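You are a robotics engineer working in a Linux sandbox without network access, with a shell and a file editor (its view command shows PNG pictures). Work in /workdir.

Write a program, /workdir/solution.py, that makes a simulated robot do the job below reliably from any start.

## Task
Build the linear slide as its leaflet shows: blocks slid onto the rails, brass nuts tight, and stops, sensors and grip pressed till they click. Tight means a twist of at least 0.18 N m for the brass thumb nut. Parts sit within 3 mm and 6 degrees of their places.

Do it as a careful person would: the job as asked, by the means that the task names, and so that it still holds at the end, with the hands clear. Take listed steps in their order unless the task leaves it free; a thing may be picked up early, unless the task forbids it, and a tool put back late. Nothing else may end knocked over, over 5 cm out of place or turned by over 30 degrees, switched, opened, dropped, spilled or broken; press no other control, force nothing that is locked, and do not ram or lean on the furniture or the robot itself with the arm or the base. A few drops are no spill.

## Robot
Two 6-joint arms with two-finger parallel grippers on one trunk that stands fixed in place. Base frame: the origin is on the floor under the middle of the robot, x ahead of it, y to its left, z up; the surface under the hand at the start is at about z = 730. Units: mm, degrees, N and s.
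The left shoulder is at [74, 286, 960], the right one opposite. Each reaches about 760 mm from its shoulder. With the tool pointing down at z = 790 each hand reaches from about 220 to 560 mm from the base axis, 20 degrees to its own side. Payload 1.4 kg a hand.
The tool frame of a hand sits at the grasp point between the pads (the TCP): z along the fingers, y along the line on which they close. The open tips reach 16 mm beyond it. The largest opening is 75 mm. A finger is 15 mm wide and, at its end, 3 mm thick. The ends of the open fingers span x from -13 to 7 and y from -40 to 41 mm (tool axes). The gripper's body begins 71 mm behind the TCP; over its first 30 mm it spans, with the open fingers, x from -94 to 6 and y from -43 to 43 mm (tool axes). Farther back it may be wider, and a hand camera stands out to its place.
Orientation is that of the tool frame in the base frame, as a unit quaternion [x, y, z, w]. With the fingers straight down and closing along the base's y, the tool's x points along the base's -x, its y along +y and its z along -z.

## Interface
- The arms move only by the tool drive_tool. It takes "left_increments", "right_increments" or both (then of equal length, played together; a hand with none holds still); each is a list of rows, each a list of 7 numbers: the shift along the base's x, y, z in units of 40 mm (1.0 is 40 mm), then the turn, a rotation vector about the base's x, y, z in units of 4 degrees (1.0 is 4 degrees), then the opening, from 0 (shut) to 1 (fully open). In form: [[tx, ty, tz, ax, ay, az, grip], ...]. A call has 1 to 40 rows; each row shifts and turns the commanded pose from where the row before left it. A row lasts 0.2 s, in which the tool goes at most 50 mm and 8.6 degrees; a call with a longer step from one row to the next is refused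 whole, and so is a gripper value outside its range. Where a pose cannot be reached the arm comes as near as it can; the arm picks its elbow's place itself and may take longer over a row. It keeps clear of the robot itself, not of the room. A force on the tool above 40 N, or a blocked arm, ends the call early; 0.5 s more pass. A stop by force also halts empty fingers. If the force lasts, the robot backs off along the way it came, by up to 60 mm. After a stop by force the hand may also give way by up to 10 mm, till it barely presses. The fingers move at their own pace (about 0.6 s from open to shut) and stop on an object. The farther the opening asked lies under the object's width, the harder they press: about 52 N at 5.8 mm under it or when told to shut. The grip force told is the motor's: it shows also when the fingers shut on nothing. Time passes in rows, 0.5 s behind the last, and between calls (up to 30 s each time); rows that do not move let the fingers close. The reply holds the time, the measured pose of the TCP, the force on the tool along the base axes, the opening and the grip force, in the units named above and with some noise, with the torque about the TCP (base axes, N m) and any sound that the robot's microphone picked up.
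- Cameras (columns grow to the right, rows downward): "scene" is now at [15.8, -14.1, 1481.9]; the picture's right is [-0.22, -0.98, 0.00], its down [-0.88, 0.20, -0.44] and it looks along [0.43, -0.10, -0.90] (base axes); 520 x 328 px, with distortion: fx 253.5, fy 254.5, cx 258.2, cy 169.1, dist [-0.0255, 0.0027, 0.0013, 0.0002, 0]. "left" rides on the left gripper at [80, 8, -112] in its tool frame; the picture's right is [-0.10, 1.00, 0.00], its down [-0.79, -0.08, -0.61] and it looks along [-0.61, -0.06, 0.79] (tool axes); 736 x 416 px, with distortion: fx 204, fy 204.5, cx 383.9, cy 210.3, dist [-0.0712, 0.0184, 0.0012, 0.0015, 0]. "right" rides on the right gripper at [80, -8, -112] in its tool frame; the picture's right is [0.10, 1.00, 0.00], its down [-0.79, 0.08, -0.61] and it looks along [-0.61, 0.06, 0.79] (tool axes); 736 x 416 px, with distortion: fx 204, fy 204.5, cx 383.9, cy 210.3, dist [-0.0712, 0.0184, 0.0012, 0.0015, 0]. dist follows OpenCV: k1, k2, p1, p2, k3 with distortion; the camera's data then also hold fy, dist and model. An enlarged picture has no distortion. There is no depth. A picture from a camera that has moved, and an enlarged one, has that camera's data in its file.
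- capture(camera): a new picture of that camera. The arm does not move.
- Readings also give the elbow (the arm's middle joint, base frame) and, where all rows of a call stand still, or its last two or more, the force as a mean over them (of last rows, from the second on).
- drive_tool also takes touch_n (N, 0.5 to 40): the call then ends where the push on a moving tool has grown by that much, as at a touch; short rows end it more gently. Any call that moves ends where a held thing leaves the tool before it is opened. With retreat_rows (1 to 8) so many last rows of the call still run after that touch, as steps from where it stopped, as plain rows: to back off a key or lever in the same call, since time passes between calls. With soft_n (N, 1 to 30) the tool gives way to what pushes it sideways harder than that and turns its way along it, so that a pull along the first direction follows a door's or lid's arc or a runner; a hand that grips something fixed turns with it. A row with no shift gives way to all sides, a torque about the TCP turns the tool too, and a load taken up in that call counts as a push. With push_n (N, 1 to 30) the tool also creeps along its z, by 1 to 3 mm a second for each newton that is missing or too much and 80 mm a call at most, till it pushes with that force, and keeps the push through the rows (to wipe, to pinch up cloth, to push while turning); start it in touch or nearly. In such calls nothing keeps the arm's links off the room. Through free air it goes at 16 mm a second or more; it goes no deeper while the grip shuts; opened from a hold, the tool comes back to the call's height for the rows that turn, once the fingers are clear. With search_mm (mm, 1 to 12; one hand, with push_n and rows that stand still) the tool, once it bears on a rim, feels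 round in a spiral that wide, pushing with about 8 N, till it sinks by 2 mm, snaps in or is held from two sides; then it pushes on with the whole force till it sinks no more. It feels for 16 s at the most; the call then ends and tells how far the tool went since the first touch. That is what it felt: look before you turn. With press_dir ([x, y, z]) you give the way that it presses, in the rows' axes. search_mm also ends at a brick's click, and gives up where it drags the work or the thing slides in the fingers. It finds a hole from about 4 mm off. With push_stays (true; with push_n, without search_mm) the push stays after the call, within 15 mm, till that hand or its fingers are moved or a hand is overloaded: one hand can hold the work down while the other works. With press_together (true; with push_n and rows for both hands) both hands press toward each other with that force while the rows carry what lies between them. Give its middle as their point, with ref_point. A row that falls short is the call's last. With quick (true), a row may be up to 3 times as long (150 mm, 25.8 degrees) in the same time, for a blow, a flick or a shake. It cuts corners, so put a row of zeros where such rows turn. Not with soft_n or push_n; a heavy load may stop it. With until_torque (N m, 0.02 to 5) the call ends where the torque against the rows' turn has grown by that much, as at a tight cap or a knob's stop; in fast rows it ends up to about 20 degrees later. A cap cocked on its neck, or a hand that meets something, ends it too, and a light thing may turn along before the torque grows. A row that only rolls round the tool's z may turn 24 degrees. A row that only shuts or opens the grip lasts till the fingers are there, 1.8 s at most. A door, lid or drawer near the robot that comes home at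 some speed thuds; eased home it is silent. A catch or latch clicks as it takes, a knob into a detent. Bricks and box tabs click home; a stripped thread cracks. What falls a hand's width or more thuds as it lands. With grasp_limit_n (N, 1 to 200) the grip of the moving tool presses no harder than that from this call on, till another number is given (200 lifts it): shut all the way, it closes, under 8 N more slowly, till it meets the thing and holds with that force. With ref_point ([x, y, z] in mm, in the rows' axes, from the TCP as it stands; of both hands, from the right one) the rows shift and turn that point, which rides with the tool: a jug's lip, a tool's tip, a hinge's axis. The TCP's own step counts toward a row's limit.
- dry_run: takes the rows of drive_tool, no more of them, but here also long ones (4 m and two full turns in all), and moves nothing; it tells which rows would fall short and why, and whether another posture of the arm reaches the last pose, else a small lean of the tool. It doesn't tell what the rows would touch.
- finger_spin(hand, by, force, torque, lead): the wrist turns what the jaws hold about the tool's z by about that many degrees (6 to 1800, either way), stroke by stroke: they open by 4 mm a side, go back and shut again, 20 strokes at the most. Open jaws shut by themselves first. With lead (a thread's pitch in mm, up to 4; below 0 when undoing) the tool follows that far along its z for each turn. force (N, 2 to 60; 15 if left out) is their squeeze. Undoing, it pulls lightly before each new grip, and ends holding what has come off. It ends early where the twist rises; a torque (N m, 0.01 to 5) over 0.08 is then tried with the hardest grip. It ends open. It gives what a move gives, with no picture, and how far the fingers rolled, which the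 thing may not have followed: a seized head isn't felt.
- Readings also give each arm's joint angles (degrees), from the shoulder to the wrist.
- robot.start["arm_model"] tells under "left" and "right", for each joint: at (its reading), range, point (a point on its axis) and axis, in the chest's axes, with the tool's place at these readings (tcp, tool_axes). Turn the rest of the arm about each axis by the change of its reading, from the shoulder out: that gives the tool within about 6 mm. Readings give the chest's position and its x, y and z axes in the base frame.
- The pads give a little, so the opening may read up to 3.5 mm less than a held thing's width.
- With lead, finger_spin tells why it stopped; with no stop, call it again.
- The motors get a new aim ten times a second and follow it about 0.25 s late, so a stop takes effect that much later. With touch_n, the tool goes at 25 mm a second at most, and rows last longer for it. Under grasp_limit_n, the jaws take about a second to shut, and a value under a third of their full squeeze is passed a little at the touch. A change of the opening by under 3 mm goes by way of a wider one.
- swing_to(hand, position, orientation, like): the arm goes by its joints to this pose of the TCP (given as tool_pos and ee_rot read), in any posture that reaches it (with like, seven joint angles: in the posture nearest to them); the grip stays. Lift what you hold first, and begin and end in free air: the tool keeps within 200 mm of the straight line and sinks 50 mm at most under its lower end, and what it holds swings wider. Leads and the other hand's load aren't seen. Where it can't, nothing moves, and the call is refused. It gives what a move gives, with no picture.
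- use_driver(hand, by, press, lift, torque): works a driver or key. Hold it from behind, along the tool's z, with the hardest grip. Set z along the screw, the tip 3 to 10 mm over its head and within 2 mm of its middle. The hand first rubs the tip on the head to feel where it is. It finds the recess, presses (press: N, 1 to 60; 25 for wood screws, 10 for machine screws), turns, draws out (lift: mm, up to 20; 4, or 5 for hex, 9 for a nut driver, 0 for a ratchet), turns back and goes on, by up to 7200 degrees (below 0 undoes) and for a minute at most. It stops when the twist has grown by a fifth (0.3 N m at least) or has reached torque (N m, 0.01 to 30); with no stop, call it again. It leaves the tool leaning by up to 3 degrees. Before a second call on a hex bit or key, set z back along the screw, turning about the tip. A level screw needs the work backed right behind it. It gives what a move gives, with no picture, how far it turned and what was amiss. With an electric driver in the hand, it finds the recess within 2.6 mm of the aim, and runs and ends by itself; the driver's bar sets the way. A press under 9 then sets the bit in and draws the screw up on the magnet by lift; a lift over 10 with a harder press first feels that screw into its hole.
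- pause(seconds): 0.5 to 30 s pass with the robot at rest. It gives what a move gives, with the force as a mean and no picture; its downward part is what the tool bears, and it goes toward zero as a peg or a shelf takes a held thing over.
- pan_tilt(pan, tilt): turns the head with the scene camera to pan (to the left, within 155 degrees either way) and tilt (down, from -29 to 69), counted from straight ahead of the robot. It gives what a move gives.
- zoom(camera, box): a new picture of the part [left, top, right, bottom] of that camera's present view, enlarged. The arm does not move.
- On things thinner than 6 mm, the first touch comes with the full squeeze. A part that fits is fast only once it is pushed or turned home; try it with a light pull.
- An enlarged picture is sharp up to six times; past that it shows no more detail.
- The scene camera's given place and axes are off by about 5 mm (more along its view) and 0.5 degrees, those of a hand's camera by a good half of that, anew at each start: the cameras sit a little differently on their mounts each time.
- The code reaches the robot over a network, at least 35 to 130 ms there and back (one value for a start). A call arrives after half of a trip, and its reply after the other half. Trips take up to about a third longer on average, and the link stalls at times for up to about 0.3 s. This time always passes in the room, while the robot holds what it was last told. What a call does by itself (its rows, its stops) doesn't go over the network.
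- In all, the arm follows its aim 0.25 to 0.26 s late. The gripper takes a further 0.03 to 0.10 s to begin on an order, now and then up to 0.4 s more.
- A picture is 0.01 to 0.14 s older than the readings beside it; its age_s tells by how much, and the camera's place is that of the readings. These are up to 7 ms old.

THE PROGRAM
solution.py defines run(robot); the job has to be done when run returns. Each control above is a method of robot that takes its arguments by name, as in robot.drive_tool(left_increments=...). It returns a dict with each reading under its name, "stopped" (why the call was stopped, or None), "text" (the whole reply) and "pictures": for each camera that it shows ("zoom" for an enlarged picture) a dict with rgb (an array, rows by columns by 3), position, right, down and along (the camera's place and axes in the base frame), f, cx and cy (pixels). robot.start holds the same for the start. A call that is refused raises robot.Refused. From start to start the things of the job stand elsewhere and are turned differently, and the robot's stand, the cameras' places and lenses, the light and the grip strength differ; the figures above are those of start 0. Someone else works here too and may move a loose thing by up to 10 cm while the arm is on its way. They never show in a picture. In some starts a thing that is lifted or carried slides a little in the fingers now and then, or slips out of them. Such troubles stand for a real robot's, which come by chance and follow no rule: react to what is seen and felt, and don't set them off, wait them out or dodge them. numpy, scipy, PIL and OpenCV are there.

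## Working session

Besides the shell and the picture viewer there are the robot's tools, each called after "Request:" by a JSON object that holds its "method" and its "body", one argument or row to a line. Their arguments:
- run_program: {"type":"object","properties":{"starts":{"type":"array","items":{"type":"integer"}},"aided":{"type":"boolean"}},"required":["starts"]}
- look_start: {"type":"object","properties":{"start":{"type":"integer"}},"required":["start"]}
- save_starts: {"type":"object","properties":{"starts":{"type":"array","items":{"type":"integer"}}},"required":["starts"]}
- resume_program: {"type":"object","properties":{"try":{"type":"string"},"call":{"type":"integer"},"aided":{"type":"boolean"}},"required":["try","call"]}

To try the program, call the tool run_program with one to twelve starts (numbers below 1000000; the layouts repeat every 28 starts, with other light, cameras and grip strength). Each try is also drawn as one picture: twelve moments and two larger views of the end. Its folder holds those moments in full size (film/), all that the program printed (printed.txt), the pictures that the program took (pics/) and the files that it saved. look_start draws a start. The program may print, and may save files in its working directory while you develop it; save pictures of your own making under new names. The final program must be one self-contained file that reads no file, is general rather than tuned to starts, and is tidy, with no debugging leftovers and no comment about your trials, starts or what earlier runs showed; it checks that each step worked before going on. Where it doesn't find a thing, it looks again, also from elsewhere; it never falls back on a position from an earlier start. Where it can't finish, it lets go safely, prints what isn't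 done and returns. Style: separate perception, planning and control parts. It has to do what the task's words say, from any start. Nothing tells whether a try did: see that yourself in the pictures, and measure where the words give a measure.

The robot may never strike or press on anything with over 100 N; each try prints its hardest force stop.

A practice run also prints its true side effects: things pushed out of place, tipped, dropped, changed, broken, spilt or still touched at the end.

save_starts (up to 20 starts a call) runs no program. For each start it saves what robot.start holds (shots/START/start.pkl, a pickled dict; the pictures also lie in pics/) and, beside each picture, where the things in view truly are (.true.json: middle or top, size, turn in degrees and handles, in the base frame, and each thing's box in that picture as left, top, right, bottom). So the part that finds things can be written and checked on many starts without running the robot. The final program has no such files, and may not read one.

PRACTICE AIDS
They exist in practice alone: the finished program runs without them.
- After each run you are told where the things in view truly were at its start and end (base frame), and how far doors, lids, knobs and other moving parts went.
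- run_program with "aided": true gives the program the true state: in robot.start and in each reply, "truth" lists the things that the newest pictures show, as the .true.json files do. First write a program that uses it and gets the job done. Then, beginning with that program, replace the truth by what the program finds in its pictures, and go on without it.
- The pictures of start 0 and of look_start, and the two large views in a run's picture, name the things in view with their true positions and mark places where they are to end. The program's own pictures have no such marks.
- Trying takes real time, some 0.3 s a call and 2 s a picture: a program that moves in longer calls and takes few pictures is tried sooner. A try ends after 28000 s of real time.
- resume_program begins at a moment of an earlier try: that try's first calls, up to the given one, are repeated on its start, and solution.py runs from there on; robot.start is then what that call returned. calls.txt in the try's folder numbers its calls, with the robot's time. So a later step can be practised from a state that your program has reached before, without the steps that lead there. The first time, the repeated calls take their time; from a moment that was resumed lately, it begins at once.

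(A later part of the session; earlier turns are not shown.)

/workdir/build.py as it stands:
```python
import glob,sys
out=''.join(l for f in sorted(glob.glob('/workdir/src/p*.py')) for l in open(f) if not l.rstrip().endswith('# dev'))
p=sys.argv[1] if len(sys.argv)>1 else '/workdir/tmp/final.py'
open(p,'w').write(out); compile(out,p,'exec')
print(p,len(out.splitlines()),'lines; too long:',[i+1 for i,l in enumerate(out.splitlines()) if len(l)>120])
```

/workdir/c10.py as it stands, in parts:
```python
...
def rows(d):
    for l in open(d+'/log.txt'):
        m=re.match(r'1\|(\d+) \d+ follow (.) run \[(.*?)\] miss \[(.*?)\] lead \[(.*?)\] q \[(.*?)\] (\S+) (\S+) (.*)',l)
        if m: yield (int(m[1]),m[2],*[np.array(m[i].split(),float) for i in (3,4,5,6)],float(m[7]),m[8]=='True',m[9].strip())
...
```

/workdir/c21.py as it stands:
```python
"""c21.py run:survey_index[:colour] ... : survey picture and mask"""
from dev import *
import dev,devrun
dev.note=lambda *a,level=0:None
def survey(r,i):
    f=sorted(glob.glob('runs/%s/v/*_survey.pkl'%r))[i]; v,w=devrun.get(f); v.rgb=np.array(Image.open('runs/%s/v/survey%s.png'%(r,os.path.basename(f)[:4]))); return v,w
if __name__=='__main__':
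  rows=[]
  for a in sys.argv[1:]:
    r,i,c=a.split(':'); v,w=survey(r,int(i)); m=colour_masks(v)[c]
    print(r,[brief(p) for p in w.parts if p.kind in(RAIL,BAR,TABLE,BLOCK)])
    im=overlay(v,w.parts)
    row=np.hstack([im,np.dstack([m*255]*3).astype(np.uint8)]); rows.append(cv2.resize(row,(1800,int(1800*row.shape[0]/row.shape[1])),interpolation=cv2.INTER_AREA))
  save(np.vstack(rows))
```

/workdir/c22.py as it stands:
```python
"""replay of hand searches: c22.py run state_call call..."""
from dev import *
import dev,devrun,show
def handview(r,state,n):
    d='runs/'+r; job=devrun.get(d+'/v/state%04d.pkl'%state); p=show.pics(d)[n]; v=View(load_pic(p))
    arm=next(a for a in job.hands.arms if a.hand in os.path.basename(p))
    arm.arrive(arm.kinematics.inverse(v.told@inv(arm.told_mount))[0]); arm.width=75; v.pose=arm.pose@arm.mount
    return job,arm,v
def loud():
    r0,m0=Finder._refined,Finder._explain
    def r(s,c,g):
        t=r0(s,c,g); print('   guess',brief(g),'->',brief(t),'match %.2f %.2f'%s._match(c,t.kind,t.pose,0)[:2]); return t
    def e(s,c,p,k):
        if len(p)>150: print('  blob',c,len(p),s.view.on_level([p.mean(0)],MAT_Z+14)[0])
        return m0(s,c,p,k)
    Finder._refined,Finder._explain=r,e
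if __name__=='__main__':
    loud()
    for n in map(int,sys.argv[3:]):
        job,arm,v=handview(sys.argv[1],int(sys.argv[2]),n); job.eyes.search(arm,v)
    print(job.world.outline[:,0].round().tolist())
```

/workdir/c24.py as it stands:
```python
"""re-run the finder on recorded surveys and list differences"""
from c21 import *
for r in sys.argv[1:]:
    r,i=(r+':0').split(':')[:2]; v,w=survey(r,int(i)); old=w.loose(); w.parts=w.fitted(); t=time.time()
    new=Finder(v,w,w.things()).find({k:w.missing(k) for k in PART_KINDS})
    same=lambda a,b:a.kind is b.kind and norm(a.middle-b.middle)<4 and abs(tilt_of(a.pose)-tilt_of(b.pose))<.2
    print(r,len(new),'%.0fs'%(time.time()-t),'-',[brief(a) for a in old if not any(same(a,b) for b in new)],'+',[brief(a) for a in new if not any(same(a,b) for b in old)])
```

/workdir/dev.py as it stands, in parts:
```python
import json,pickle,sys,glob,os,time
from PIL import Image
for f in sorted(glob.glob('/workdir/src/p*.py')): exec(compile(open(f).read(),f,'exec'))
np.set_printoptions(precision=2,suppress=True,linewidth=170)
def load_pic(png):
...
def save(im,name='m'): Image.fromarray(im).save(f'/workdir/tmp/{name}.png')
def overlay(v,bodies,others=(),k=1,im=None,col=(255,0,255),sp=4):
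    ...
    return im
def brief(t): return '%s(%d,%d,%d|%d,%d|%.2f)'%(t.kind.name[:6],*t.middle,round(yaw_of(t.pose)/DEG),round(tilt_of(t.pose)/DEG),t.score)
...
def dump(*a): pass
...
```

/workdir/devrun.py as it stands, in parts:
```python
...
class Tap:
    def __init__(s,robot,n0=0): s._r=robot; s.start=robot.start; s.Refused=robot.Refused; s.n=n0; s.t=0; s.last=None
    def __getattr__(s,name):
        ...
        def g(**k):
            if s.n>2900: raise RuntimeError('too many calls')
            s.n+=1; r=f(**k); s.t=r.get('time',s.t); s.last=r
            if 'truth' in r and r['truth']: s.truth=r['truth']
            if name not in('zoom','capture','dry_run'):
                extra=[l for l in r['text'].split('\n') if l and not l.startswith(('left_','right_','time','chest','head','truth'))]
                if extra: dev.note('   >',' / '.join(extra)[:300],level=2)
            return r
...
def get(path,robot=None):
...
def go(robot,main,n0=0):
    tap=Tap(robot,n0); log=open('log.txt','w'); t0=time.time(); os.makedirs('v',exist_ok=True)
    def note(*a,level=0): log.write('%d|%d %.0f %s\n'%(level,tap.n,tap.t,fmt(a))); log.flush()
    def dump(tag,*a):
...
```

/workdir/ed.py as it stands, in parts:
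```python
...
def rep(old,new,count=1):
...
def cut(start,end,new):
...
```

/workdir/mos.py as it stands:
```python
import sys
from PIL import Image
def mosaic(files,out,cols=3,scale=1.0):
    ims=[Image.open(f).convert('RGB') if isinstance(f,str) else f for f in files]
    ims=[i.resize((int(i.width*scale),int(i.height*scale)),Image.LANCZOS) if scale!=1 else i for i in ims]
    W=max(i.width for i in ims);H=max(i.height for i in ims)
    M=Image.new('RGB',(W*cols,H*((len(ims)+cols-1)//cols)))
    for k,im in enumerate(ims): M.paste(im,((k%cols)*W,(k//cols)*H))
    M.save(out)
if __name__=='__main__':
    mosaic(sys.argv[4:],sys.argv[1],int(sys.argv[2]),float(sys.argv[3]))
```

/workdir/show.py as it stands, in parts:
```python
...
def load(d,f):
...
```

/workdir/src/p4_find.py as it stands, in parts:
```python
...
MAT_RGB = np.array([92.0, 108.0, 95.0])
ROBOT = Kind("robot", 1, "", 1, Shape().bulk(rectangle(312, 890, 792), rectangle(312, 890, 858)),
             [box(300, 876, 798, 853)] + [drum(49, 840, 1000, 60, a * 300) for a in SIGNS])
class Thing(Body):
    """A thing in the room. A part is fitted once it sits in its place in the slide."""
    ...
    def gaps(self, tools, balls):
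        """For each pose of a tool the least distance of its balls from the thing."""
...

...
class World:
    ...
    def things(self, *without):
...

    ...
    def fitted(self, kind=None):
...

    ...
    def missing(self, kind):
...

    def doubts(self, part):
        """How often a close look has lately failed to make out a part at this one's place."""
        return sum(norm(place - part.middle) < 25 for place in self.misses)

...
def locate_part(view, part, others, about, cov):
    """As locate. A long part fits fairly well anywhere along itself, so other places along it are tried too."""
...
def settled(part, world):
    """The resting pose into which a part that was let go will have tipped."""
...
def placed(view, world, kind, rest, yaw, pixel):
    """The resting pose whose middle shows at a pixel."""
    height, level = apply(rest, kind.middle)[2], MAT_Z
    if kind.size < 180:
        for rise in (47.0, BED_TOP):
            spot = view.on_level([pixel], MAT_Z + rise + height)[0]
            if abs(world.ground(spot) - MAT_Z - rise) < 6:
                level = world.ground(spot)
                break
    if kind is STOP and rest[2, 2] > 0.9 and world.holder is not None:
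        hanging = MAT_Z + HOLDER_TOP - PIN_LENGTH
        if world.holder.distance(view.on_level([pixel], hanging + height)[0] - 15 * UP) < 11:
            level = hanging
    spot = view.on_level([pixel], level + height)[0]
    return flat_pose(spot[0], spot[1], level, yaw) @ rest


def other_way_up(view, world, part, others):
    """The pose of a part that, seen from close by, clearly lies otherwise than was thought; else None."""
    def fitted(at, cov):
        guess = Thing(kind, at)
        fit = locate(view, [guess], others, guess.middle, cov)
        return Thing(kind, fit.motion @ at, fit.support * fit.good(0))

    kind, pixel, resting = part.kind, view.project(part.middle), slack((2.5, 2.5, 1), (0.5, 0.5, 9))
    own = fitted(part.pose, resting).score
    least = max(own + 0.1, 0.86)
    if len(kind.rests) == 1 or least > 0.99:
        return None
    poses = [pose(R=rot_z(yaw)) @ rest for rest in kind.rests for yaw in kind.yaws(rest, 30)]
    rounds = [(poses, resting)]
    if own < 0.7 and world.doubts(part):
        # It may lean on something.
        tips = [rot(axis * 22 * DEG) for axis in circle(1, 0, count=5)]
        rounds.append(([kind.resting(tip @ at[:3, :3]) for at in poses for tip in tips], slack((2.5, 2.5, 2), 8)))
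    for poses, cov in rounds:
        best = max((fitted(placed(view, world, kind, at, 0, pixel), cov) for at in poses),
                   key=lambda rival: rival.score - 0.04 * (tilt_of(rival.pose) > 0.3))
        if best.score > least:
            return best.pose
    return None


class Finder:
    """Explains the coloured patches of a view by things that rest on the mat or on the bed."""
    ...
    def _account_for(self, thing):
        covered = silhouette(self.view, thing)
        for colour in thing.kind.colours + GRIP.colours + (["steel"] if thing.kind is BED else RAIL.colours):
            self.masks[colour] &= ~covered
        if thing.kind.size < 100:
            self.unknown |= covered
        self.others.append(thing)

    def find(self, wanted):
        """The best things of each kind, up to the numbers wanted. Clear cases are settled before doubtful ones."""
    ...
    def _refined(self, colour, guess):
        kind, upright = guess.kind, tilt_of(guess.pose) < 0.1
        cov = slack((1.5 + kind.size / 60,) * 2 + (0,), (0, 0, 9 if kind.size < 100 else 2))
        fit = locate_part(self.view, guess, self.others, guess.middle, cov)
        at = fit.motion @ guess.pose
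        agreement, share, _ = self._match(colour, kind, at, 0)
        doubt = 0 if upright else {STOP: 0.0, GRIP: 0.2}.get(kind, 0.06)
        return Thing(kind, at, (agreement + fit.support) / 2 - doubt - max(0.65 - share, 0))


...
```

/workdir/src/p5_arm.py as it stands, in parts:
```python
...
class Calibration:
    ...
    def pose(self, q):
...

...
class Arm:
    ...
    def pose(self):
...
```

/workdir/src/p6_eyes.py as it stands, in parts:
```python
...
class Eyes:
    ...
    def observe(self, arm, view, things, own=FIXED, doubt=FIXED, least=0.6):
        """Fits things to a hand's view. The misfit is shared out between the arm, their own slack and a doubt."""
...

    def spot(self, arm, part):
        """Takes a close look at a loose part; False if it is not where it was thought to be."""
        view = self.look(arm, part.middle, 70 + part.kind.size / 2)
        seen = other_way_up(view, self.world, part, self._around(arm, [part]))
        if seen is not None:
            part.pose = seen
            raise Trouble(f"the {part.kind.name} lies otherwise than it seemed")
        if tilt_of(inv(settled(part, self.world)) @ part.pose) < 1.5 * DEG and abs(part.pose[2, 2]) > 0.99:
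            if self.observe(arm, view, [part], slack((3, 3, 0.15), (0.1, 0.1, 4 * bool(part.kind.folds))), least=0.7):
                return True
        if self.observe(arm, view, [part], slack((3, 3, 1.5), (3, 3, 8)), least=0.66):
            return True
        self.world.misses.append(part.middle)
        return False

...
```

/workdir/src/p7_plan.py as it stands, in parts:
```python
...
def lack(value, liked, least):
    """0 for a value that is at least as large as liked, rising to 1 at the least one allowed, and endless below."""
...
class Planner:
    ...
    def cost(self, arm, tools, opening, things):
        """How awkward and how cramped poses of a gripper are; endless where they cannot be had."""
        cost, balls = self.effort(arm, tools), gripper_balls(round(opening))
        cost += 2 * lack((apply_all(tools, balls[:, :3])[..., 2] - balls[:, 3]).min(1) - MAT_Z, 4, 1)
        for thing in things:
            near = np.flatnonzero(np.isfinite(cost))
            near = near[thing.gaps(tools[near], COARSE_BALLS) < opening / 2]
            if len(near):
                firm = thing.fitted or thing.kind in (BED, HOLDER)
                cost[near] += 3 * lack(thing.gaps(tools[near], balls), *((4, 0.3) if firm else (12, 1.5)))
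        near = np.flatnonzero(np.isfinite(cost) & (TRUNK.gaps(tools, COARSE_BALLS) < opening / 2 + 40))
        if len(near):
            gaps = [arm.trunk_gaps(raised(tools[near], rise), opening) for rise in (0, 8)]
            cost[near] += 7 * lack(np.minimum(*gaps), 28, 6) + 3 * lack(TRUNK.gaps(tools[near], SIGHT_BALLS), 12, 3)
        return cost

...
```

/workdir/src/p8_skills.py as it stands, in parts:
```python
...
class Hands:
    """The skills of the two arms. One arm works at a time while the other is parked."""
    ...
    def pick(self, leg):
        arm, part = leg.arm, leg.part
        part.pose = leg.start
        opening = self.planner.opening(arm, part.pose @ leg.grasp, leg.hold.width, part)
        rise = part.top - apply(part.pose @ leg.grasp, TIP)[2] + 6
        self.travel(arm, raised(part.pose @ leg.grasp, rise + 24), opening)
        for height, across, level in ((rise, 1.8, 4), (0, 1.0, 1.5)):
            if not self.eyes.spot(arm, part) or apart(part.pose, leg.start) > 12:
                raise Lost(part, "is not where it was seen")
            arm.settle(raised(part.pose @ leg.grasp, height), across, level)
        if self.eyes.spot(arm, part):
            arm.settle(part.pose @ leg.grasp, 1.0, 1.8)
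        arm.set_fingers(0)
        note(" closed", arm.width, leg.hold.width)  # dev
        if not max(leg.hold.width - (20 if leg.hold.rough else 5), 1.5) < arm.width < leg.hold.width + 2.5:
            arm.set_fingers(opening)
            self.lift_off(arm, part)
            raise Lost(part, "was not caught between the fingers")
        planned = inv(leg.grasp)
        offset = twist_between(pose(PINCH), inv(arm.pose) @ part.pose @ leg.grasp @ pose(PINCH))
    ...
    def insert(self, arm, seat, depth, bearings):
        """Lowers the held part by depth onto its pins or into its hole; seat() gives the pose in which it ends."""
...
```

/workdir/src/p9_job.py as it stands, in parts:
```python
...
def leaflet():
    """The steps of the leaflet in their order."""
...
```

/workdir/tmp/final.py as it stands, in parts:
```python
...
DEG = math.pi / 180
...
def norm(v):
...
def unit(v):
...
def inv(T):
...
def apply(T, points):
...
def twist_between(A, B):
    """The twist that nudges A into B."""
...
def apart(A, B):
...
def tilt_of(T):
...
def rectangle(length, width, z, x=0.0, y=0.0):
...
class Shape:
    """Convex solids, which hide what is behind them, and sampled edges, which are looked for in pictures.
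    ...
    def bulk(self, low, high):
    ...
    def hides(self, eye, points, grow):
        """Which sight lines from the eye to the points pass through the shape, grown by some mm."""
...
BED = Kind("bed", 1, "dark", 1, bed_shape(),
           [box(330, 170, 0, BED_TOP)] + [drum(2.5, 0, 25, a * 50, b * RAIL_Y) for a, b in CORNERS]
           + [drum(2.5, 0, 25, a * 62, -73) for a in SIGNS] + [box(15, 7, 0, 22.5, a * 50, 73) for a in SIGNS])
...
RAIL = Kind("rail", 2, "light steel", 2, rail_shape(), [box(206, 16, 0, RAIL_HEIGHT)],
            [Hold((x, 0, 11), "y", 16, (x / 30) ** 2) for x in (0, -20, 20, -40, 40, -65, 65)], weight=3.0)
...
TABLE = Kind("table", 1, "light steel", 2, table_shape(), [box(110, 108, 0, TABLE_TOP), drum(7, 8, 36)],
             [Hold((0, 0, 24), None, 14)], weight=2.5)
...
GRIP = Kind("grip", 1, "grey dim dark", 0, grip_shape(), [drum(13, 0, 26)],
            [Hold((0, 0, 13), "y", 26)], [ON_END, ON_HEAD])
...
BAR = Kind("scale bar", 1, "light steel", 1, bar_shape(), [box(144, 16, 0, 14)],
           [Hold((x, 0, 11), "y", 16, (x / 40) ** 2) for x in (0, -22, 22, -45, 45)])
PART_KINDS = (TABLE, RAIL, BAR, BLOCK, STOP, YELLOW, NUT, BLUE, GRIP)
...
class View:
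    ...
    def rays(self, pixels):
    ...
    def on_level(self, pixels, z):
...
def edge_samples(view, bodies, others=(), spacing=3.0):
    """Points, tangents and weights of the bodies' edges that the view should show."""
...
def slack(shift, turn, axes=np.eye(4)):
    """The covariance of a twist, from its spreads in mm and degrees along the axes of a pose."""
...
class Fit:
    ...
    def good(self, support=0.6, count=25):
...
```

View /workdir/tmp/m.png

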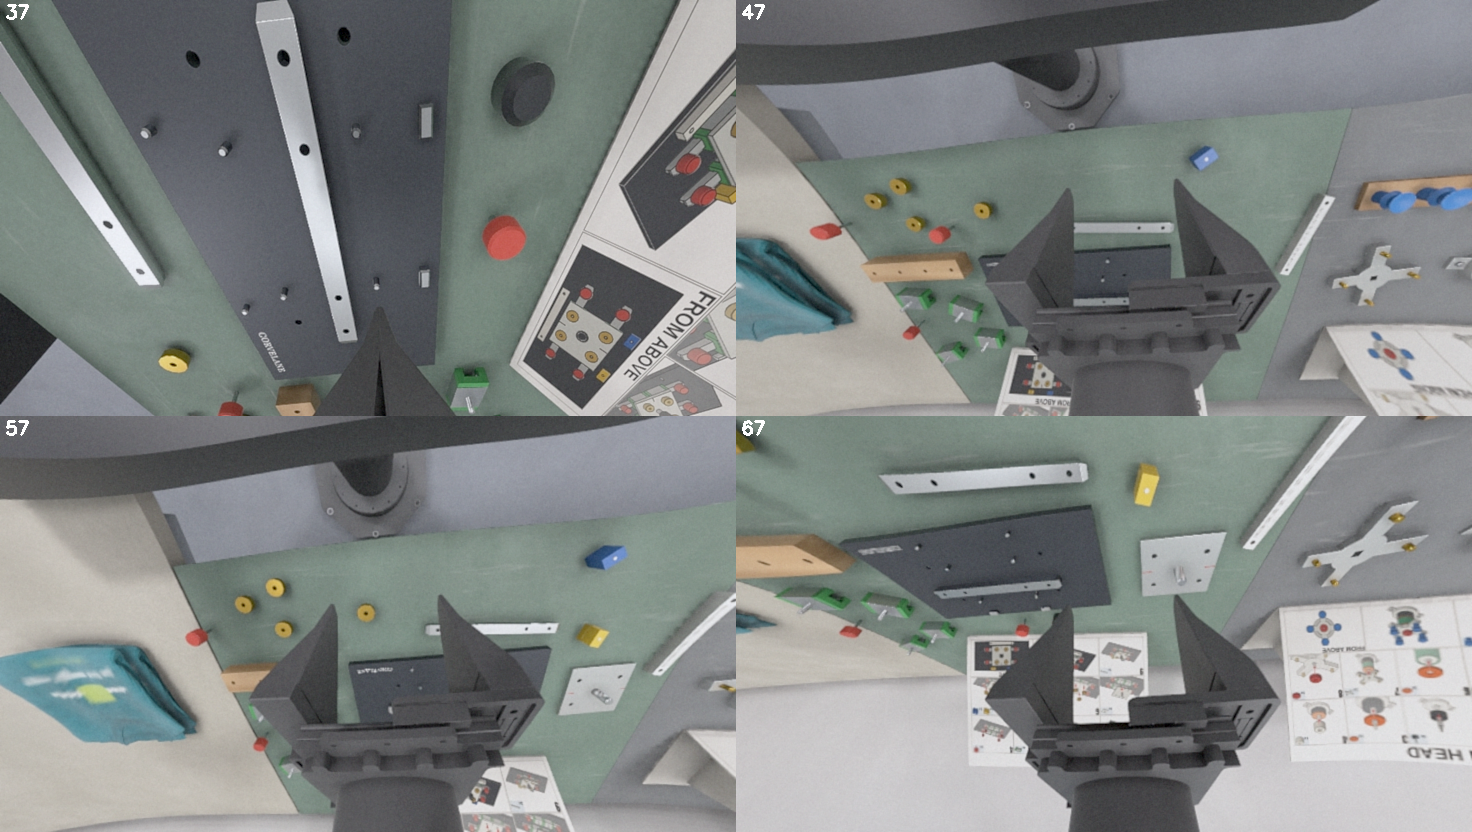

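```bash
cd /workdir && head -c 600 runs/038_start40/calls.txt; echo; for d in runs/03[0178]_start*; do grep -E '^2\|.*left the tool' $d/log.txt | sed -E 's/^2\|([0-9]+) .*stopped in row ([0-9]+).*/\1 \2/' | while read n r; do echo -n "${d#runs/} $n row $r | "; grep -E "^0\|" $d/log.txt | awk -F'[| ]+' -v n=$n '$2<n && /closed/{c=$2} $2<n && /LEG/{k=$5} $2<n{l=$4} $2>=n && $2<n+12 && /search/ && !s{s=$6 $7} END{print substr(k,1,5), "closed", n-c, l, s}'; done; done
```

```text
1 3.7 s drive_tool
2 5.7 s drive_tool
3 5.7 s zoom
4 5.9 s zoom
5 7.3 s pan_tilt
6 7.6 s capture
7 7.7 s zoom
8 7.7 s zoom
9 7.8 s zoom
10 7.9 s zoom
11 18.9 s drive_tool
12 19.7 s swing_to
13 19.8 s capture
14 20.0 s capture
15 23.1 s drive_tool
16 23.9 s swing_to
17 27.0 s drive_tool
18 27.8 s swing_to
19 27.9 s capture
20 28.1 s capture
21 31.5 s drive_tool
22 32.3 s swing_to
23 36.8 s drive_tool
24 37.6 s swing_to
25 37.7 s zoom
26 39.3 s drive_tool
27 40.5 s drive_tool
28 40.6 s zoom
29 42.0 s drive_tool
30 43.2 s drive_tool
31 43.3 s zoom
32 44.8 s drive_tool
33 46.6 s drive_tool
34 50.0
030_start10 229 row 10 | block closed 2 closed ['block(294,-132,750-9,127
030_start10 961 row 6 | nut(2 closed 1 closed []
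030_start11 932 row 16 | nut(4 closed 73 settle 
030_start19 107 row 10 | block closed 2 closed []
030_start19 1324 row 14 | nut(3 closed 99 settle 
030_start2 208 row 13 | block closed 2 closed ['block(507,-225,74022,0
031_start15 409 row 10 | stop( closed 2 closed ['stop(687,-299,7600,0
031_start15 564 row 10 | table closed 2 closed ['table(477,215,733153,0
031_start20 110 row 11 | block closed 2 closed []
031_start20 584 row 1 | table closed 2 TROUBLE ['table(527,383,733150,0
031_start20 939 row 1 | nut(1 closed 2 TROUBLE []
031_start21 706 row 27 | nut(2 closed 88 settle 
031_start22 1020 row 1 | nut(3 closed 2 TROUBLE ['nut(306,-37,7370,0
031_start23 527 row 2 | table closed 2 TROUBLE ['table(484,315,733143,0
031_start24 290 row 18 | block closed 2 closed []
037_start25 695 row 9 | nut(3 closed 2 closed ['nut(318,-230,7370,0
037_start25 815 row 15 | nut(3 closed 104 settle 
037_start29 814 row 11 | nut(2 closed 76 settle 
037_start32 626 row 17 | nut(2 closed 86 settle 
037_start33 594 row 13 | nut(2 closed 94 settle 
037_start33 720 row 1 | nut(1 closed 3 TROUBLE []
037_start38 565 row 1 | nut(5 closed 2 TROUBLE ['nut(528,-316,737-180,180
037_start38 829 row 12 | nut(2 closed 2 closed ['nut(346,221,7370,0
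038_start24 275 row 3 | block closed 2 TROUBLE ['block(667,-227,740101,0
038_start40 34 row 12 | rail( closed 2 closed []
038_start42 36 row 6 | rail( closed 1 closed ['rail(292,14,73793,0
038_start42 747 row 1 | nut(3 closed 2 TROUBLE ['nut(330,-333,7370,0
038_start43 104 row 9 | block closed 2 closed ['stop(698,-281,7600,0
```

```bash
cd /workdir && cat > tmp/e.py <<'E'
from ed import *
rep("    if kind.size < 180:\n","    if kind in PART_KINDS:\n")
rep('''        at = fit.motion @ guess.pose
        agreement, share, _ =''','''        if kind in (RAIL, BAR, TABLE) and fit.support < 0.93 and self.world.touched(guess, 8):
            # It may lie across the things that it is close to.
            depth = np.r_[unit(guess.middle - self.view.pose[:3, 3]) * 15, 0, 0, 0]
            cov = cov + slack(0, (6, 6, 0)) + np.outer(depth, depth)
            propped = locate_part(self.view, guess, [t for t in self.others if t not in self.world.parts], guess.middle, cov)
            fit = propped if propped.support > fit.support + 0.06 else fit
        at = fit.motion @ guess.pose
        agreement, share, _ =''')
rep('''    def doubts(self, part):''','''    def touched(self, part, margin):
        """Whether a part comes within a margin of another thing."""
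        return any(thing.gaps(part.pose[None], part.kind.balls)[0] < margin for thing in self.things(part))

    def doubts(self, part):''')
cut('''        if tilt_of(inv(settled(part, self.world)) @ part.pose) < 1.5''','''        self.world.misses.append''','''        tries = [(slack((3, 3, 0.15), (0.1, 0.1, 4 * bool(part.kind.folds))), 0.7), (slack((3, 3, 1.5), (3, 3, 8)), 0.66)]
        off = twist_between(settled(part, self.world), part.pose)
        if norm(off[3:]) > 1.5 * DEG or off[2] > 3 or abs(part.pose[2, 2]) < 0.99:
            del tries[0]
        if part.kind.size > 100 and self.world.touched(part, 8):
            tries = [(own, 0.85) for own, _ in tries] + [(slack(5, 8), 0.66)]
        if any(self.observe(arm, view, [part], own, least=least) for own, least in tries):
            return True
''')
E
./P tmp/e.py; python build.py; ./P c24.py 038_start40:1 038_start40:2 038_start40 038_start41 038_start43 038_start44
cat > sol_dev.py <<'E'
import sys; sys.path.insert(0,'/workdir')
import dev,devrun,os,random,json
def again(p,r):
    job=devrun.get(p,r)
    for a,b in zip(job.steps,dev.leaflet()):
        for s,t in zip(a.sites,b.sites): s.place,s.depth=t.place,t.depth
    if os.path.exists('/workdir/tmp/hook.py'):
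        g={}; exec(open('/workdir/tmp/hook.py').read(),g); return g['hook'](job)
    job.run()
def drill(robot,odds):
    """practice only: opens the fingers in mid-carry, to exercise the recovery"""
    rng=random.Random(str(robot.start['left_tool_pos'])+str(robot.start['pictures']['scene']['f'])); pick=dev.Hands.pick; last=[None]
    def p(s,leg):
        pick(s,leg)
        if last[0] is None and rng.random()<odds.get(leg.part.kind.name,0): leg.arm.robot.drop=(rng.uniform(0.1,0.85),leg.arm.width); last[0]=1
        elif leg.role=='site': last[0]=None
    dev.Hands.pick=p
def run(robot):
    f='/workdir/tmp/resume.txt'
    if os.path.exists('/workdir/tmp/fast'):
        dev.Hands.run_down=dev.Hands.slacken=dev.Hands.tighten=lambda s,nut:None
    if os.path.exists('/workdir/tmp/drill'): drill(robot,json.load(open('/workdir/tmp/drill')))
    if robot.start['time']>0 and os.path.exists(f):
        p=open(f).read().strip(); devrun.go(robot,lambda r:again(p,r),int(p[-8:-4]))
    else: devrun.go(robot,dev.run)
E
python - <<'E'
s=open('/workdir/devrun.py').read()
s=s.replace("s.last=None","s.last=None; s.drop=None")
s=s.replace("""            s.n+=1; r=f(**k);""","""            cutoff=None
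            if s.drop and name=='drive_tool':
                key=next(x for x in k if x.endswith('increments')); rows=k[key]; i=min(int(s.drop[0]*len(rows)),len(rows)-3)
                k[key]=rows[:i]+[r[:6]+[(s.drop[1]+4)/75] for r in rows[i:i+3]]+[[0]*7]*3; s.drop=None; cutoff='the held thing left the tool'; dev.note('DROP',i,len(rows))
            s.n+=1; r=f(**k)
            if cutoff: r['stopped']=cutoff
           """)
s=s.replace("""    def note(*a,level=0): log.write(""","""    fails=[]
    def note(*a,level=0):
        if a[0]=='TROUBLE' and ('could not find' in str(a[1]) or 'no way' in str(a[1])): fails.append(1)
        if len(fails)>3: fails.clear(); raise RuntimeError('hopeless')
        log.write(""")
open('/workdir/devrun.py','w').write(s)
E
sed -n 5,25p devrun.py
```

```text
/workdir/tmp/final.py 2896 lines; too long: [1238, 1747]
038_start40 18 5s - [] + []
038_start40 17 5s - [] + []
038_start40 19 6s - [] + []
038_start41 16 10s - [] + []
038_start43 16 11s - [] + []
038_start44 17 9s - [] + []
class Tap:
    def __init__(s,robot,n0=0): s._r=robot; s.start=robot.start; s.Refused=robot.Refused; s.n=n0; s.t=0; s.last=None; s.drop=None
    def __getattr__(s,name):
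        f=getattr(s._r,name)
        def g(**k):
            if s.n>2900: raise RuntimeError('too many calls')
            cutoff=None
            if s.drop and name=='drive_tool':
                key=next(x for x in k if x.endswith('increments')); rows=k[key]; i=min(int(s.drop[0]*len(rows)),len(rows)-3)
                k[key]=rows[:i]+[r[:6]+[(s.drop[1]+4)/75] for r in rows[i:i+3]]+[[0]*7]*3; s.drop=None; cutoff='the held thing left the tool'; dev.note('DROP',i,len(rows))
            s.n+=1; r=f(**k)
            if cutoff: r['stopped']=cutoff
            s.t=r.get('time',s.t); s.last=r
            if 'truth' in r and r['truth']: s.truth=r['truth']
            if name not in('zoom','capture','dry_run'):
                extra=[l for l in r['text'].split('\n') if l and not l.startswith(('left_','right_','time','chest','head','truth'))]
                if extra: dev.note('   >',' / '.join(extra)[:300],level=2)
            return r
        return g
def fmt(a): return ' '.join('%.2f'%x if isinstance(x,float) else str(x) for x in a)
def statics():
```

```bash
cd /workdir && cat > c30.py <<'E'
"""c30.py run survey_index kindprefix: loud finder on a recorded survey"""
from c21 import *
import c22
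c22.loud()
v,w=survey(sys.argv[1],int(sys.argv[2])); w.parts=w.fitted(); w.misses=[]
F=Finder(v,w,w.things()); ks=[k for k in PART_KINDS if k.name.startswith(sys.argv[3])]; m=F.masks[ks[0].colours[0]].copy()
found=F.find({k:w.missing(k) for k in ks}); print([brief(t) for t in found])
im=overlay(v,found); row=np.hstack([im,np.dstack([m*255]*3).astype(np.uint8)]); save(cv2.resize(row,(1800,int(1800*row.shape[0]/row.shape[1])),interpolation=cv2.INTER_AREA))
E
./P c30.py 038_start40 1 rail
```

```text
  blob light 9419 [751.15 718.66 744.  ]
  blob light 8393 [514.03 400.31 744.  ]
   guess rail(477,440,737|91,0|0.38) -> rail(468,443,736|91,0|0.31) match 0.33 1.00
  blob light 3070 [373.24 194.26 744.  ]
   guess rail(374,197,737|85,0|0.95) -> rail(373,195,737|86,0|0.97) match 0.94 1.00
  blob light 2574 [506.5  642.15 744.  ]
  blob light 2365 [412.04 509.21 744.  ]
   guess rail(441,503,737|167,0|0.68) -> rail(430,505,736|165,0|0.68) match 0.69 1.00
  blob light 1118 [517.94 171.16 744.  ]
   guess rail(509,132,751|89,0|0.36) -> rail(509,126,751|89,0|0.65) match 0.34 1.00
  blob light 476 [814.37 641.83 744.  ]
  blob light 282 [ 683.92 -220.65  744.  ]
  blob light 236 [ 680.57 -199.35  744.  ]
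  blob steel 8654 [514.02 399.96 744.  ]
   guess rail(477,439,737|91,0|0.42) -> rail(468,443,736|91,0|0.33) match 0.38 1.00
  blob steel 3151 [415.95 503.3  744.  ]
   guess rail(438,502,737|165,0|0.59) -> rail(430,505,736|165,0|0.64) match 0.60 1.00
  blob steel 951 [ 510.93 -212.76  744.  ]
  blob steel 854 [ 542.01 -112.24  744.  ]
   guess rail(680,-16,737|63,0|0.30) -> rail(675,-21,736|63,0|-0.01) match 0.28 0.33
  blob steel 796 [632.53 -92.63 744.  ]
  blob steel 740 [ 682.77 -211.04  744.  ]
  blob light 9419 [751.15 718.66 744.  ]
  blob light 8393 [514.03 400.31 744.  ]
   guess rail(477,440,737|91,0|0.38) -> rail(468,443,736|91,0|0.31) match 0.33 1.00
  blob light 2574 [506.5  642.15 744.  ]
  blob light 2365 [412.04 509.21 744.  ]
   guess rail(441,503,737|167,0|0.68) -> rail(430,505,736|165,0|0.68) match 0.69 1.00
  blob light 1118 [517.94 171.16 744.  ]
   guess rail(509,132,751|89,0|0.36) -> rail(509,126,751|89,0|0.65) match 0.34 1.00
  blob light 476 [814.37 641.83 744.  ]
  blob light 282 [ 683.92 -220.65  744.  ]
  blob light 236 [ 680.57 -199.35  744.  ]
['rail(373,195,737|86,0|0.97)', 'rail(430,505,736|165,0|0.68)']
```

View /workdir/tmp/m.png

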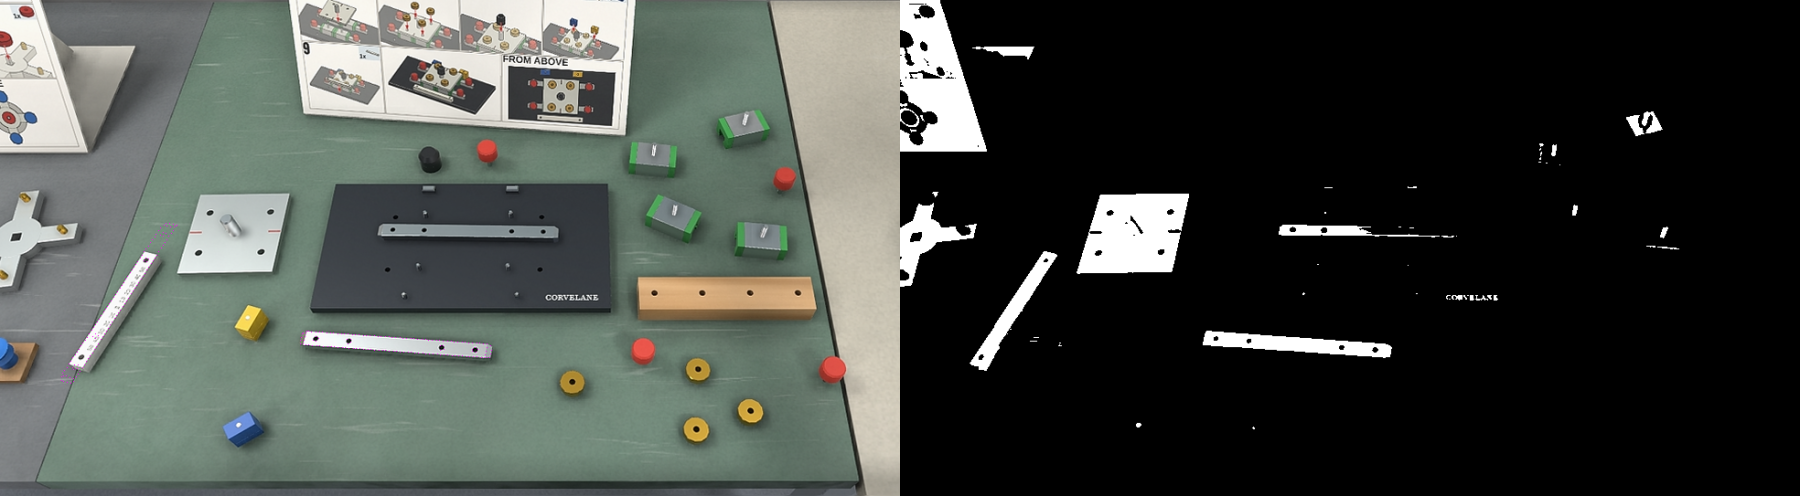

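```bash
cd /workdir && cat > tmp/e.py <<'E'
from ed import *
rep('''        for colour in thing.kind.colours + GRIP.colours + (["steel"] if thing.kind is BED else RAIL.colours):
            self.masks[colour] &= ~covered
''','''        for colour in thing.kind.colours + GRIP.colours:
            self.masks[colour] &= ~covered
        if thing.kind is BED and covered.any():
            covered &= self.view.rgb[..., 1] < 1.5 * np.median(self.view.rgb[covered][:, 1])
        for colour in RAIL.colours:
            self.masks[colour] &= ~covered
''')
rep('''            propped = locate_part(self.view, guess, [t for t in self.others if t not in self.world.parts], guess.middle, cov)
''','''            screens = [other for other in self.others if other not in self.world.things()]
            propped = locate_part(self.view, guess, screens, guess.middle, cov)
''')
rep('''        tries = [(slack((3, 3, 0.15), (0.1, 0.1, 4 * bool(part.kind.folds))), 0.7), (slack((3, 3, 1.5), (3, 3, 8)), 0.66)]
''','''        flat, leaning = slack((3, 3, 0.15), (0.1, 0.1, 4 * bool(part.kind.folds))), slack((3, 3, 1.5), (3, 3, 8))
        tries = [(flat, 0.7), (leaning, 0.66)]
''')
E
./P tmp/e.py; python build.py; (./P c24.py 038_start40:1 038_start40:2 038_start40 038_start41 038_start43 038_start44 031_start13 > tmp/o0 & ./P c24.py 037_start25 037_start34 037_start35 038_start39 038_start45 038_start46 031_start15 > tmp/o1; wait); cat tmp/o0 tmp/o1; ./L 038_start41 296 345 'LEG|TROUBLE|RAKE|see block|search' | cut -c1-150; ./L 038_start27 590 620 'LEG|TROUBLE|RAKE|see nut|search' | cut -c1-150
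```

```text
/workdir/tmp/final.py 2902 lines; too long: []
038_start40 19 6s - [] + ['rail(509,126,751|89,0|0.95)']
038_start40 18 5s - [] + ['rail(508,126,751|89,0|0.95)']
038_start40 19 6s - [] + []
038_start41 16 11s - [] + []
038_start43 16 13s - [] + []
038_start44 17 9s - [] + []
031_start13 16 12s - [] + []
037_start25 18 6s - ['scale (436,385,736|-94,0|0.87)'] + []
037_start34 19 5s - [] + []
037_start35 19 6s - [] + []
038_start39 19 8s - [] + []
038_start45 19 5s - [] + []
038_start46 19 5s - [] + []
031_start15 16 9s - [] + []
300 424 see block 1 0.82 273 [-0.37 -2.5 1.3] [-0.0 0.1 0.5] chi 2
303 429 see block 1 0.56 275 [-0.04 -0.2 0.6] [-0.0 0.0 -0.0] chi 1
303 429 see block 1 0.56 275 [-0.26 -0.3 1.2] [-1.0 0.4 -0.1] chi 1
303 429 TROUBLE the block is not where it was seen
305 433 search right ['block(188,-364,741|77,0|0.99)']
305 433 LEG block(188,-364,741|77,0|0.99) right site cost 7.9 hold [0. 0. 33.] None head 2 15 lean -20 -20 [370.95 -210.1 744.]
309 440 see block 1 0.89 310 [-0.22 -0.5 0.8] [-0.0 0.0 -0.1] chi 1
311 443 TROUBLE the block lies otherwise than it seemed
312 457 LEG block(186,-366,757|81,161|0.99) right ground cost 22.2 hold [0. 0. 14.] x head -9 90 lean -29 45 [280. 129. 747.]
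316 472 TROUBLE the block lies otherwise than it seemed
317 476 LEG block(188,-365,741|77,0|0.99) right site cost 10.9 hold [0. 0. 33.] None head 17 30 lean -20 -20 [370.95 -210.1 744.]
321 484 see block 1 0.99 283 [-0.78 0.1 0.4] [0.0 0.0 -0.2] chi 0
323 486 see block 1 0.90 273 [0.14 -0.0 0.3] [-0.0 0.0 -0.1] chi 0
326 489 TROUBLE the block lies otherwise than it seemed
327 503 RAKE block(196,-367,760|-82,161|0.99) [33.94 -43.28 0.]
331 537 TROUBLE the block lies otherwise than it seemed
344 544 LEG block(188,-363,740|77,0|0.66) right site cost 11.5 hold [0. 0. 33.] None head -28 -15 lean -20 -20 [370.95 -210.1 744.]
592 814 see nut 1 0.90 210 [-1.14 -1.2 0.5] [-0.0 0.0 -0.0] chi 0
596 819 see nut 1 0.19 222 [0.07 -1.1 0.0] [-0.0 -0. -0.] chi 0
596 819 see nut 1 0.18 222 [0.07 -1.0 0.0] [0.0 0.3 0.] chi 0
596 819 TROUBLE the nut is not where it was seen
598 822 search left ['nut(186,-155,737|0,0|0.82)']
598 822 LEG nut(186,-155,737|0,0|0.82) left site cost 9.3 hold [0. 0. 11.5] y head 15 90 lean -20 -20 [370.52 103.2 781.6]
602 827 see nut 1 0.92 209 [1.33 0.0 0.4] [-0.0 -0. 0.0] chi 0
607 832 see nut 1 0.14 215 [0.07 -0.4 0.0] [-0.0 -0. 0.] chi 0
607 832 see nut 1 0.12 215 [-0.18 -3.0 0.0] [0.2 0.0 -0.0] chi 1
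607 832 TROUBLE the nut is not where it was seen
609 839 search left ['nut(186,-155,737|0,0|0.82)']
609 839 RAKE nut(186,-155,737|0,0|0.82) [47.63 27.5 0.]
615 868 see nut 1 0.98 150 [2.27 2.8 -0.3] [0.1 -0.1 -0.0] chi 1
618 870 see nut 1 0.99 116 [-0.24 0.8 -0.2] [0.0 -0.0 0.0] chi 0
```

```bash
cd /workdir && ./P c30.py 037_start25 0 scale | tail -22; python show.py 038_start41 300 303 311 316; cp tmp/m.png tmp/m1.png;  python show.py 038_start27 592 596; python -c "
from PIL import Image
import numpy as np
Image.fromarray(np.vstack([np.array(Image.open('tmp/'+f).convert('RGB')) for f in ('m1.png','m.png')])).save('tmp/m.png')"
```

```text
  blob light 11593 [744.08 716.89 744.  ]
  blob light 10474 [552.82 408.97 744.  ]
   guess scale (516,420,737|93,0|0.50) -> scale (517,423,737|93,0|0.37) match 0.47 1.00
   guess scale (516,420,737|-87,0|0.50) -> scale (517,423,737|-87,0|0.37) match 0.47 1.00
  blob light 5105 [262.92 142.68 744.  ]
   guess scale (264,172,737|93,0|0.75) -> scale (261,167,736|93,0|0.67) match 0.67 1.00
   guess scale (264,172,737|-87,0|0.75) -> scale (261,167,736|-87,0|0.67) match 0.68 1.00
  blob light 3945 [373.15 130.14 744.  ]
   guess scale (378,103,737|90,0|0.65) -> scale (373,103,736|90,0|0.70) match 0.60 1.00
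   guess scale (378,103,737|-90,0|0.65) -> scale (373,103,736|-90,0|0.70) match 0.60 1.00
  blob light 3123 [434.89 381.32 744.  ]
   guess scale (438,388,737|86,0|0.81) -> scale (436,385,736|86,0|0.87) match 0.75 1.00
   guess scale (438,388,737|-94,0|0.81) -> scale (436,385,736|-94,0|0.87) match 0.75 1.00
  blob light 2797 [505.71 640.3  744.  ]
  blob light 1787 [347.25 -86.65 744.  ]
  blob light 597 [ 321.6  -283.73  744.  ]
  blob light 564 [809.99 648.8  744.  ]
  blob light 224 [ 290.32 -307.97  744.  ]
['scale (436,385,736|86,0|0.87)']
```

View /workdir/tmp/m.png

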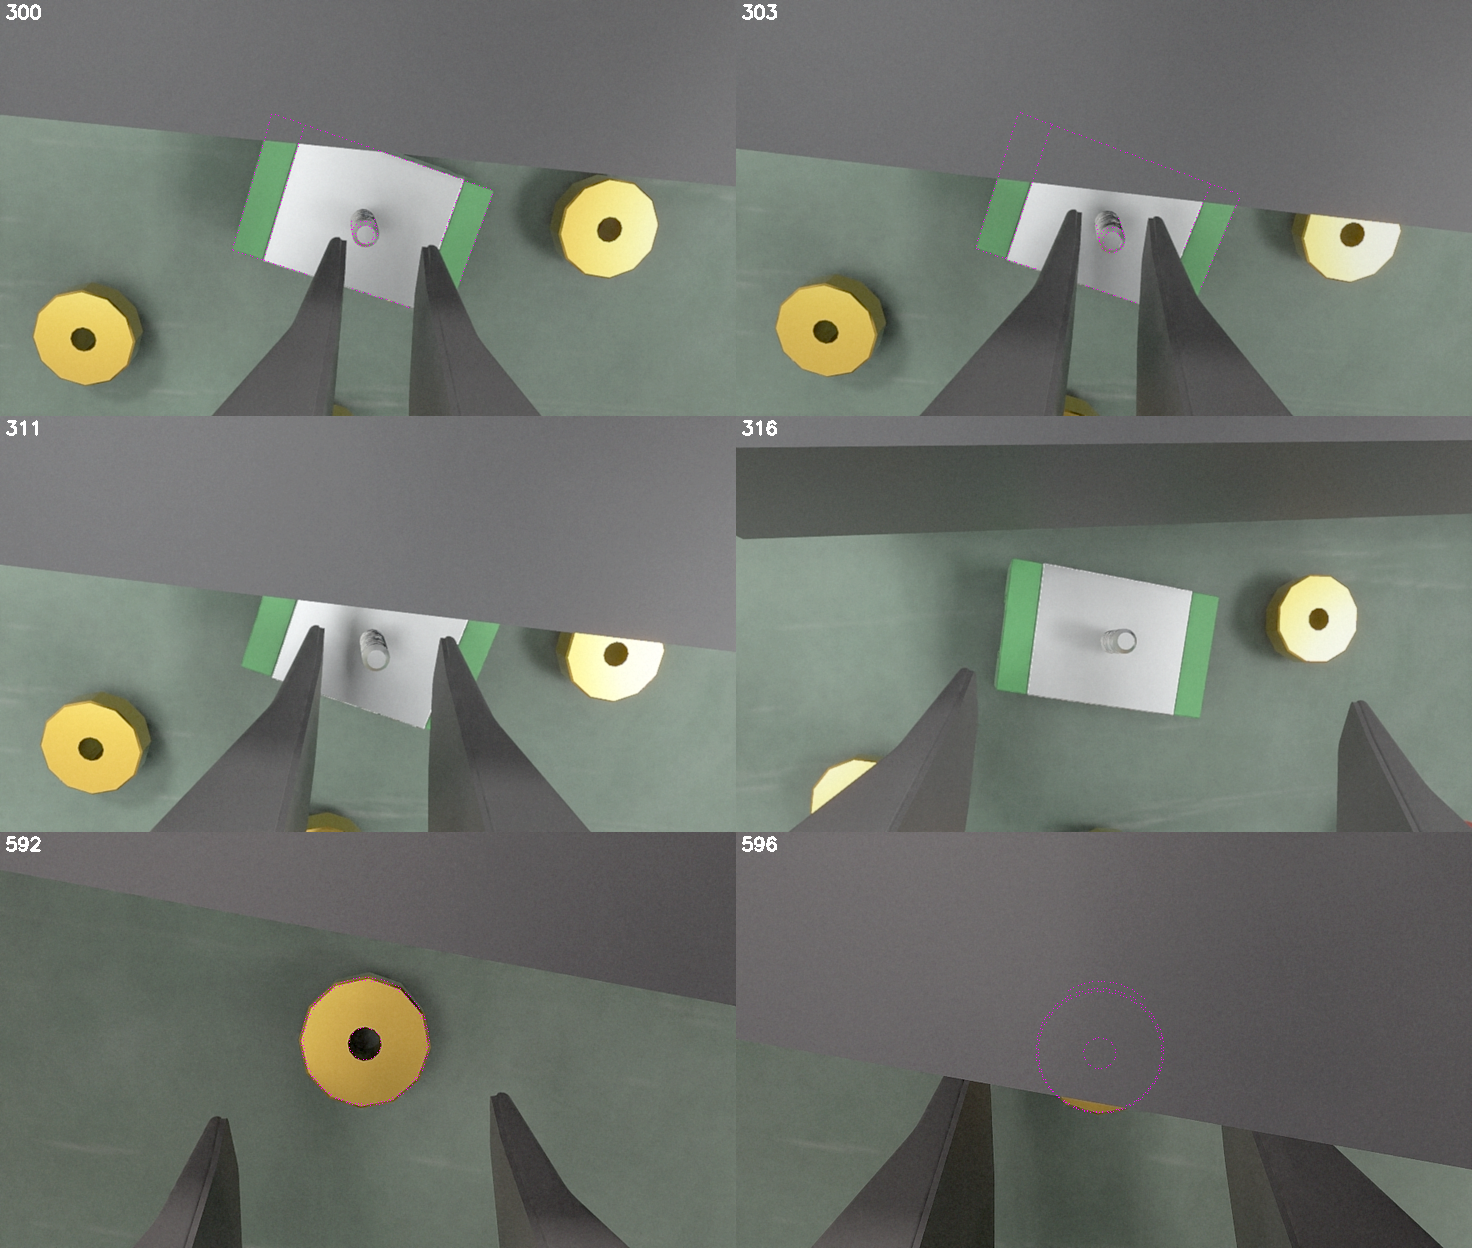

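```bash
cd /workdir && cat > tmp/a.py <<'E'
from dev import *
import dev,devrun,show
for d,n,px in (('038_start41',300,[(0,116),(736,186)]),('038_start41',303,[(0,149),(736,234)]),('038_start27',592,[(0,39),(736,173)]),('038_start27',596,[(0,209),(736,337)])):
    v,things,others,at,width=show.load('runs/'+d,'runs/'+d+'/v/%04d_see.pkl'%n)
    e=v.pose[:3,3]; r=v.rays(px); print(d,n,'eye',e,[v.on_level(px,z)[:,:2].round().tolist() for z in (858,830,798)],things[0].middle)
E
./P tmp/a.py
```

```text
038_start41 300 eye [ 159.84 -373.6   948.19] [[[166.0, -410.0], [165.0, -328.0]], [[168.0, -421.0], [167.0, -314.0]], [[170.0, -434.0], [169.0, -298.0]]] [ 188.71 -365.86  742.35]
038_start41 303 eye [ 156.14 -375.59  921.41] [[[166.0, -405.0], [166.0, -338.0]], [[170.0, -417.0], [170.0, -321.0]], [[175.0, -432.0], [175.0, -302.0]]] [ 188.78 -365.7   742.23]
038_start27 592 eye [ 160.86 -156.46  924.89] [[[164.0, -184.0], [164.0, -130.0]], [[165.0, -195.0], [165.0, -119.0]], [[166.0, -208.0], [166.0, -107.0]]] [ 187.93 -155.41  738.  ]
038_start27 596 eye [ 150.95 -159.14  900.78] [[[164.0, -178.0], [164.0, -137.0]], [[173.0, -191.0], [173.0, -122.0]], [[183.0, -205.0], [182.0, -105.0]]] [ 188.28 -156.26  737.56]
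```

```bash
cd /workdir && cat > tmp/e.py <<'E'
from ed import *
rep("Shape().bulk(rectangle(312, 890, 792), rectangle(312, 890, 858))","Shape().bulk(rectangle(330, 890, 792), rectangle(330, 890, 858))")
rep('''    def spot(self, arm, part):
        """Takes a close look at a loose part; False if it is not where it was thought to be."""
''','''    def screened(self, arm, part):
        """Whether the trunk hides much of a part from a hand's camera."""
        return TRUNK.shape.hides((arm.pose @ arm.mount)[:3, 3], apply(part.pose, part.shape.corners), 3).mean() > 0.3

    def spot(self, arm, part):
        """Takes a close look at a loose part; False if it is not where it was thought to be."""
''')
rep('''            if not self.eyes.spot(arm, part) or apart(part.pose, leg.start) > 12:
''','''            blind = height == 0 and self.eyes.screened(arm, part)
            if not (blind or self.eyes.spot(arm, part)) or apart(part.pose, leg.start) > 12:
''')
rep('''        if self.eyes.spot(arm, part):
''','''        if not self.eyes.screened(arm, part) and self.eyes.spot(arm, part):
''')
rep("lack(TRUNK.gaps(tools[near], SIGHT_BALLS), 12, 3)","lack(TRUNK.gaps(tools[near], SIGHT_BALLS), 20, 3)")
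rep('''        return Thing(kind, fit.motion @ at, fit.support * fit.good(0))
''','''        return Thing(kind, fit.motion @ at, fit.support * fit.good(0, max(edges / 2, 25)))
''')
rep('''    own = fitted(part.pose, resting).score
''','''    edges = edge_samples(view, [part], others)[2].sum()
    own = fitted(part.pose, resting).score
''')
E
./P tmp/e.py; ./P c30.py 037_start25 0 '' | grep -A12 -E 'light (3123|10474)' | head -40;
```

```text
  blob light 10474 [552.82 408.97 744.  ]
   guess table(560,412,734|3,0|0.96) -> table(559,412,734|3,0|0.96) match 0.95 1.00
   guess table(561,413,734|93,0|0.94) -> table(559,411,733|94,0|0.72) match 0.93 1.00
  blob light 5105 [262.92 142.68 744.  ]
   guess rail(263,140,737|93,0|0.95) -> rail(263,141,737|93,0|0.97) match 0.96 1.00
   guess scale (264,172,737|93,0|0.75) -> scale (261,167,736|93,0|0.67) match 0.67 1.00
   guess scale (264,172,737|-87,0|0.75) -> scale (261,167,736|-87,0|0.67) match 0.68 1.00
  blob light 3945 [373.15 130.14 744.  ]
   guess rail(373,129,737|90,0|0.94) -> rail(373,128,737|90,0|0.97) match 0.94 1.00
  blob light 3123 [434.89 381.32 744.  ]
   guess rail(436,392,737|86,0|0.67) -> rail(450,398,713|77,21|0.94) match 0.97 1.00
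   guess scale (438,388,737|86,0|0.81) -> scale (436,385,736|86,0|0.87) match 0.75 1.00
   guess scale (438,388,737|-94,0|0.81) -> scale (436,385,736|-94,0|0.87) match 0.75 1.00
  blob light 2797 [505.71 640.3  744.  ]
  blob light 1787 [347.25 -86.65 744.  ]
  blob light 597 [ 321.6  -283.73  744.  ]
  blob light 564 [809.99 648.8  744.  ]
  blob light 224 [ 290.32 -307.97  744.  ]
  blob steel 1856 [347.29 -86.7  744.  ]
  blob steel 1293 [ 502.68 -159.78  744.  ]
  blob steel 1118 [591.82 -92.58 744.  ]
  blob steel 288 [378.25 285.11 744.  ]
```

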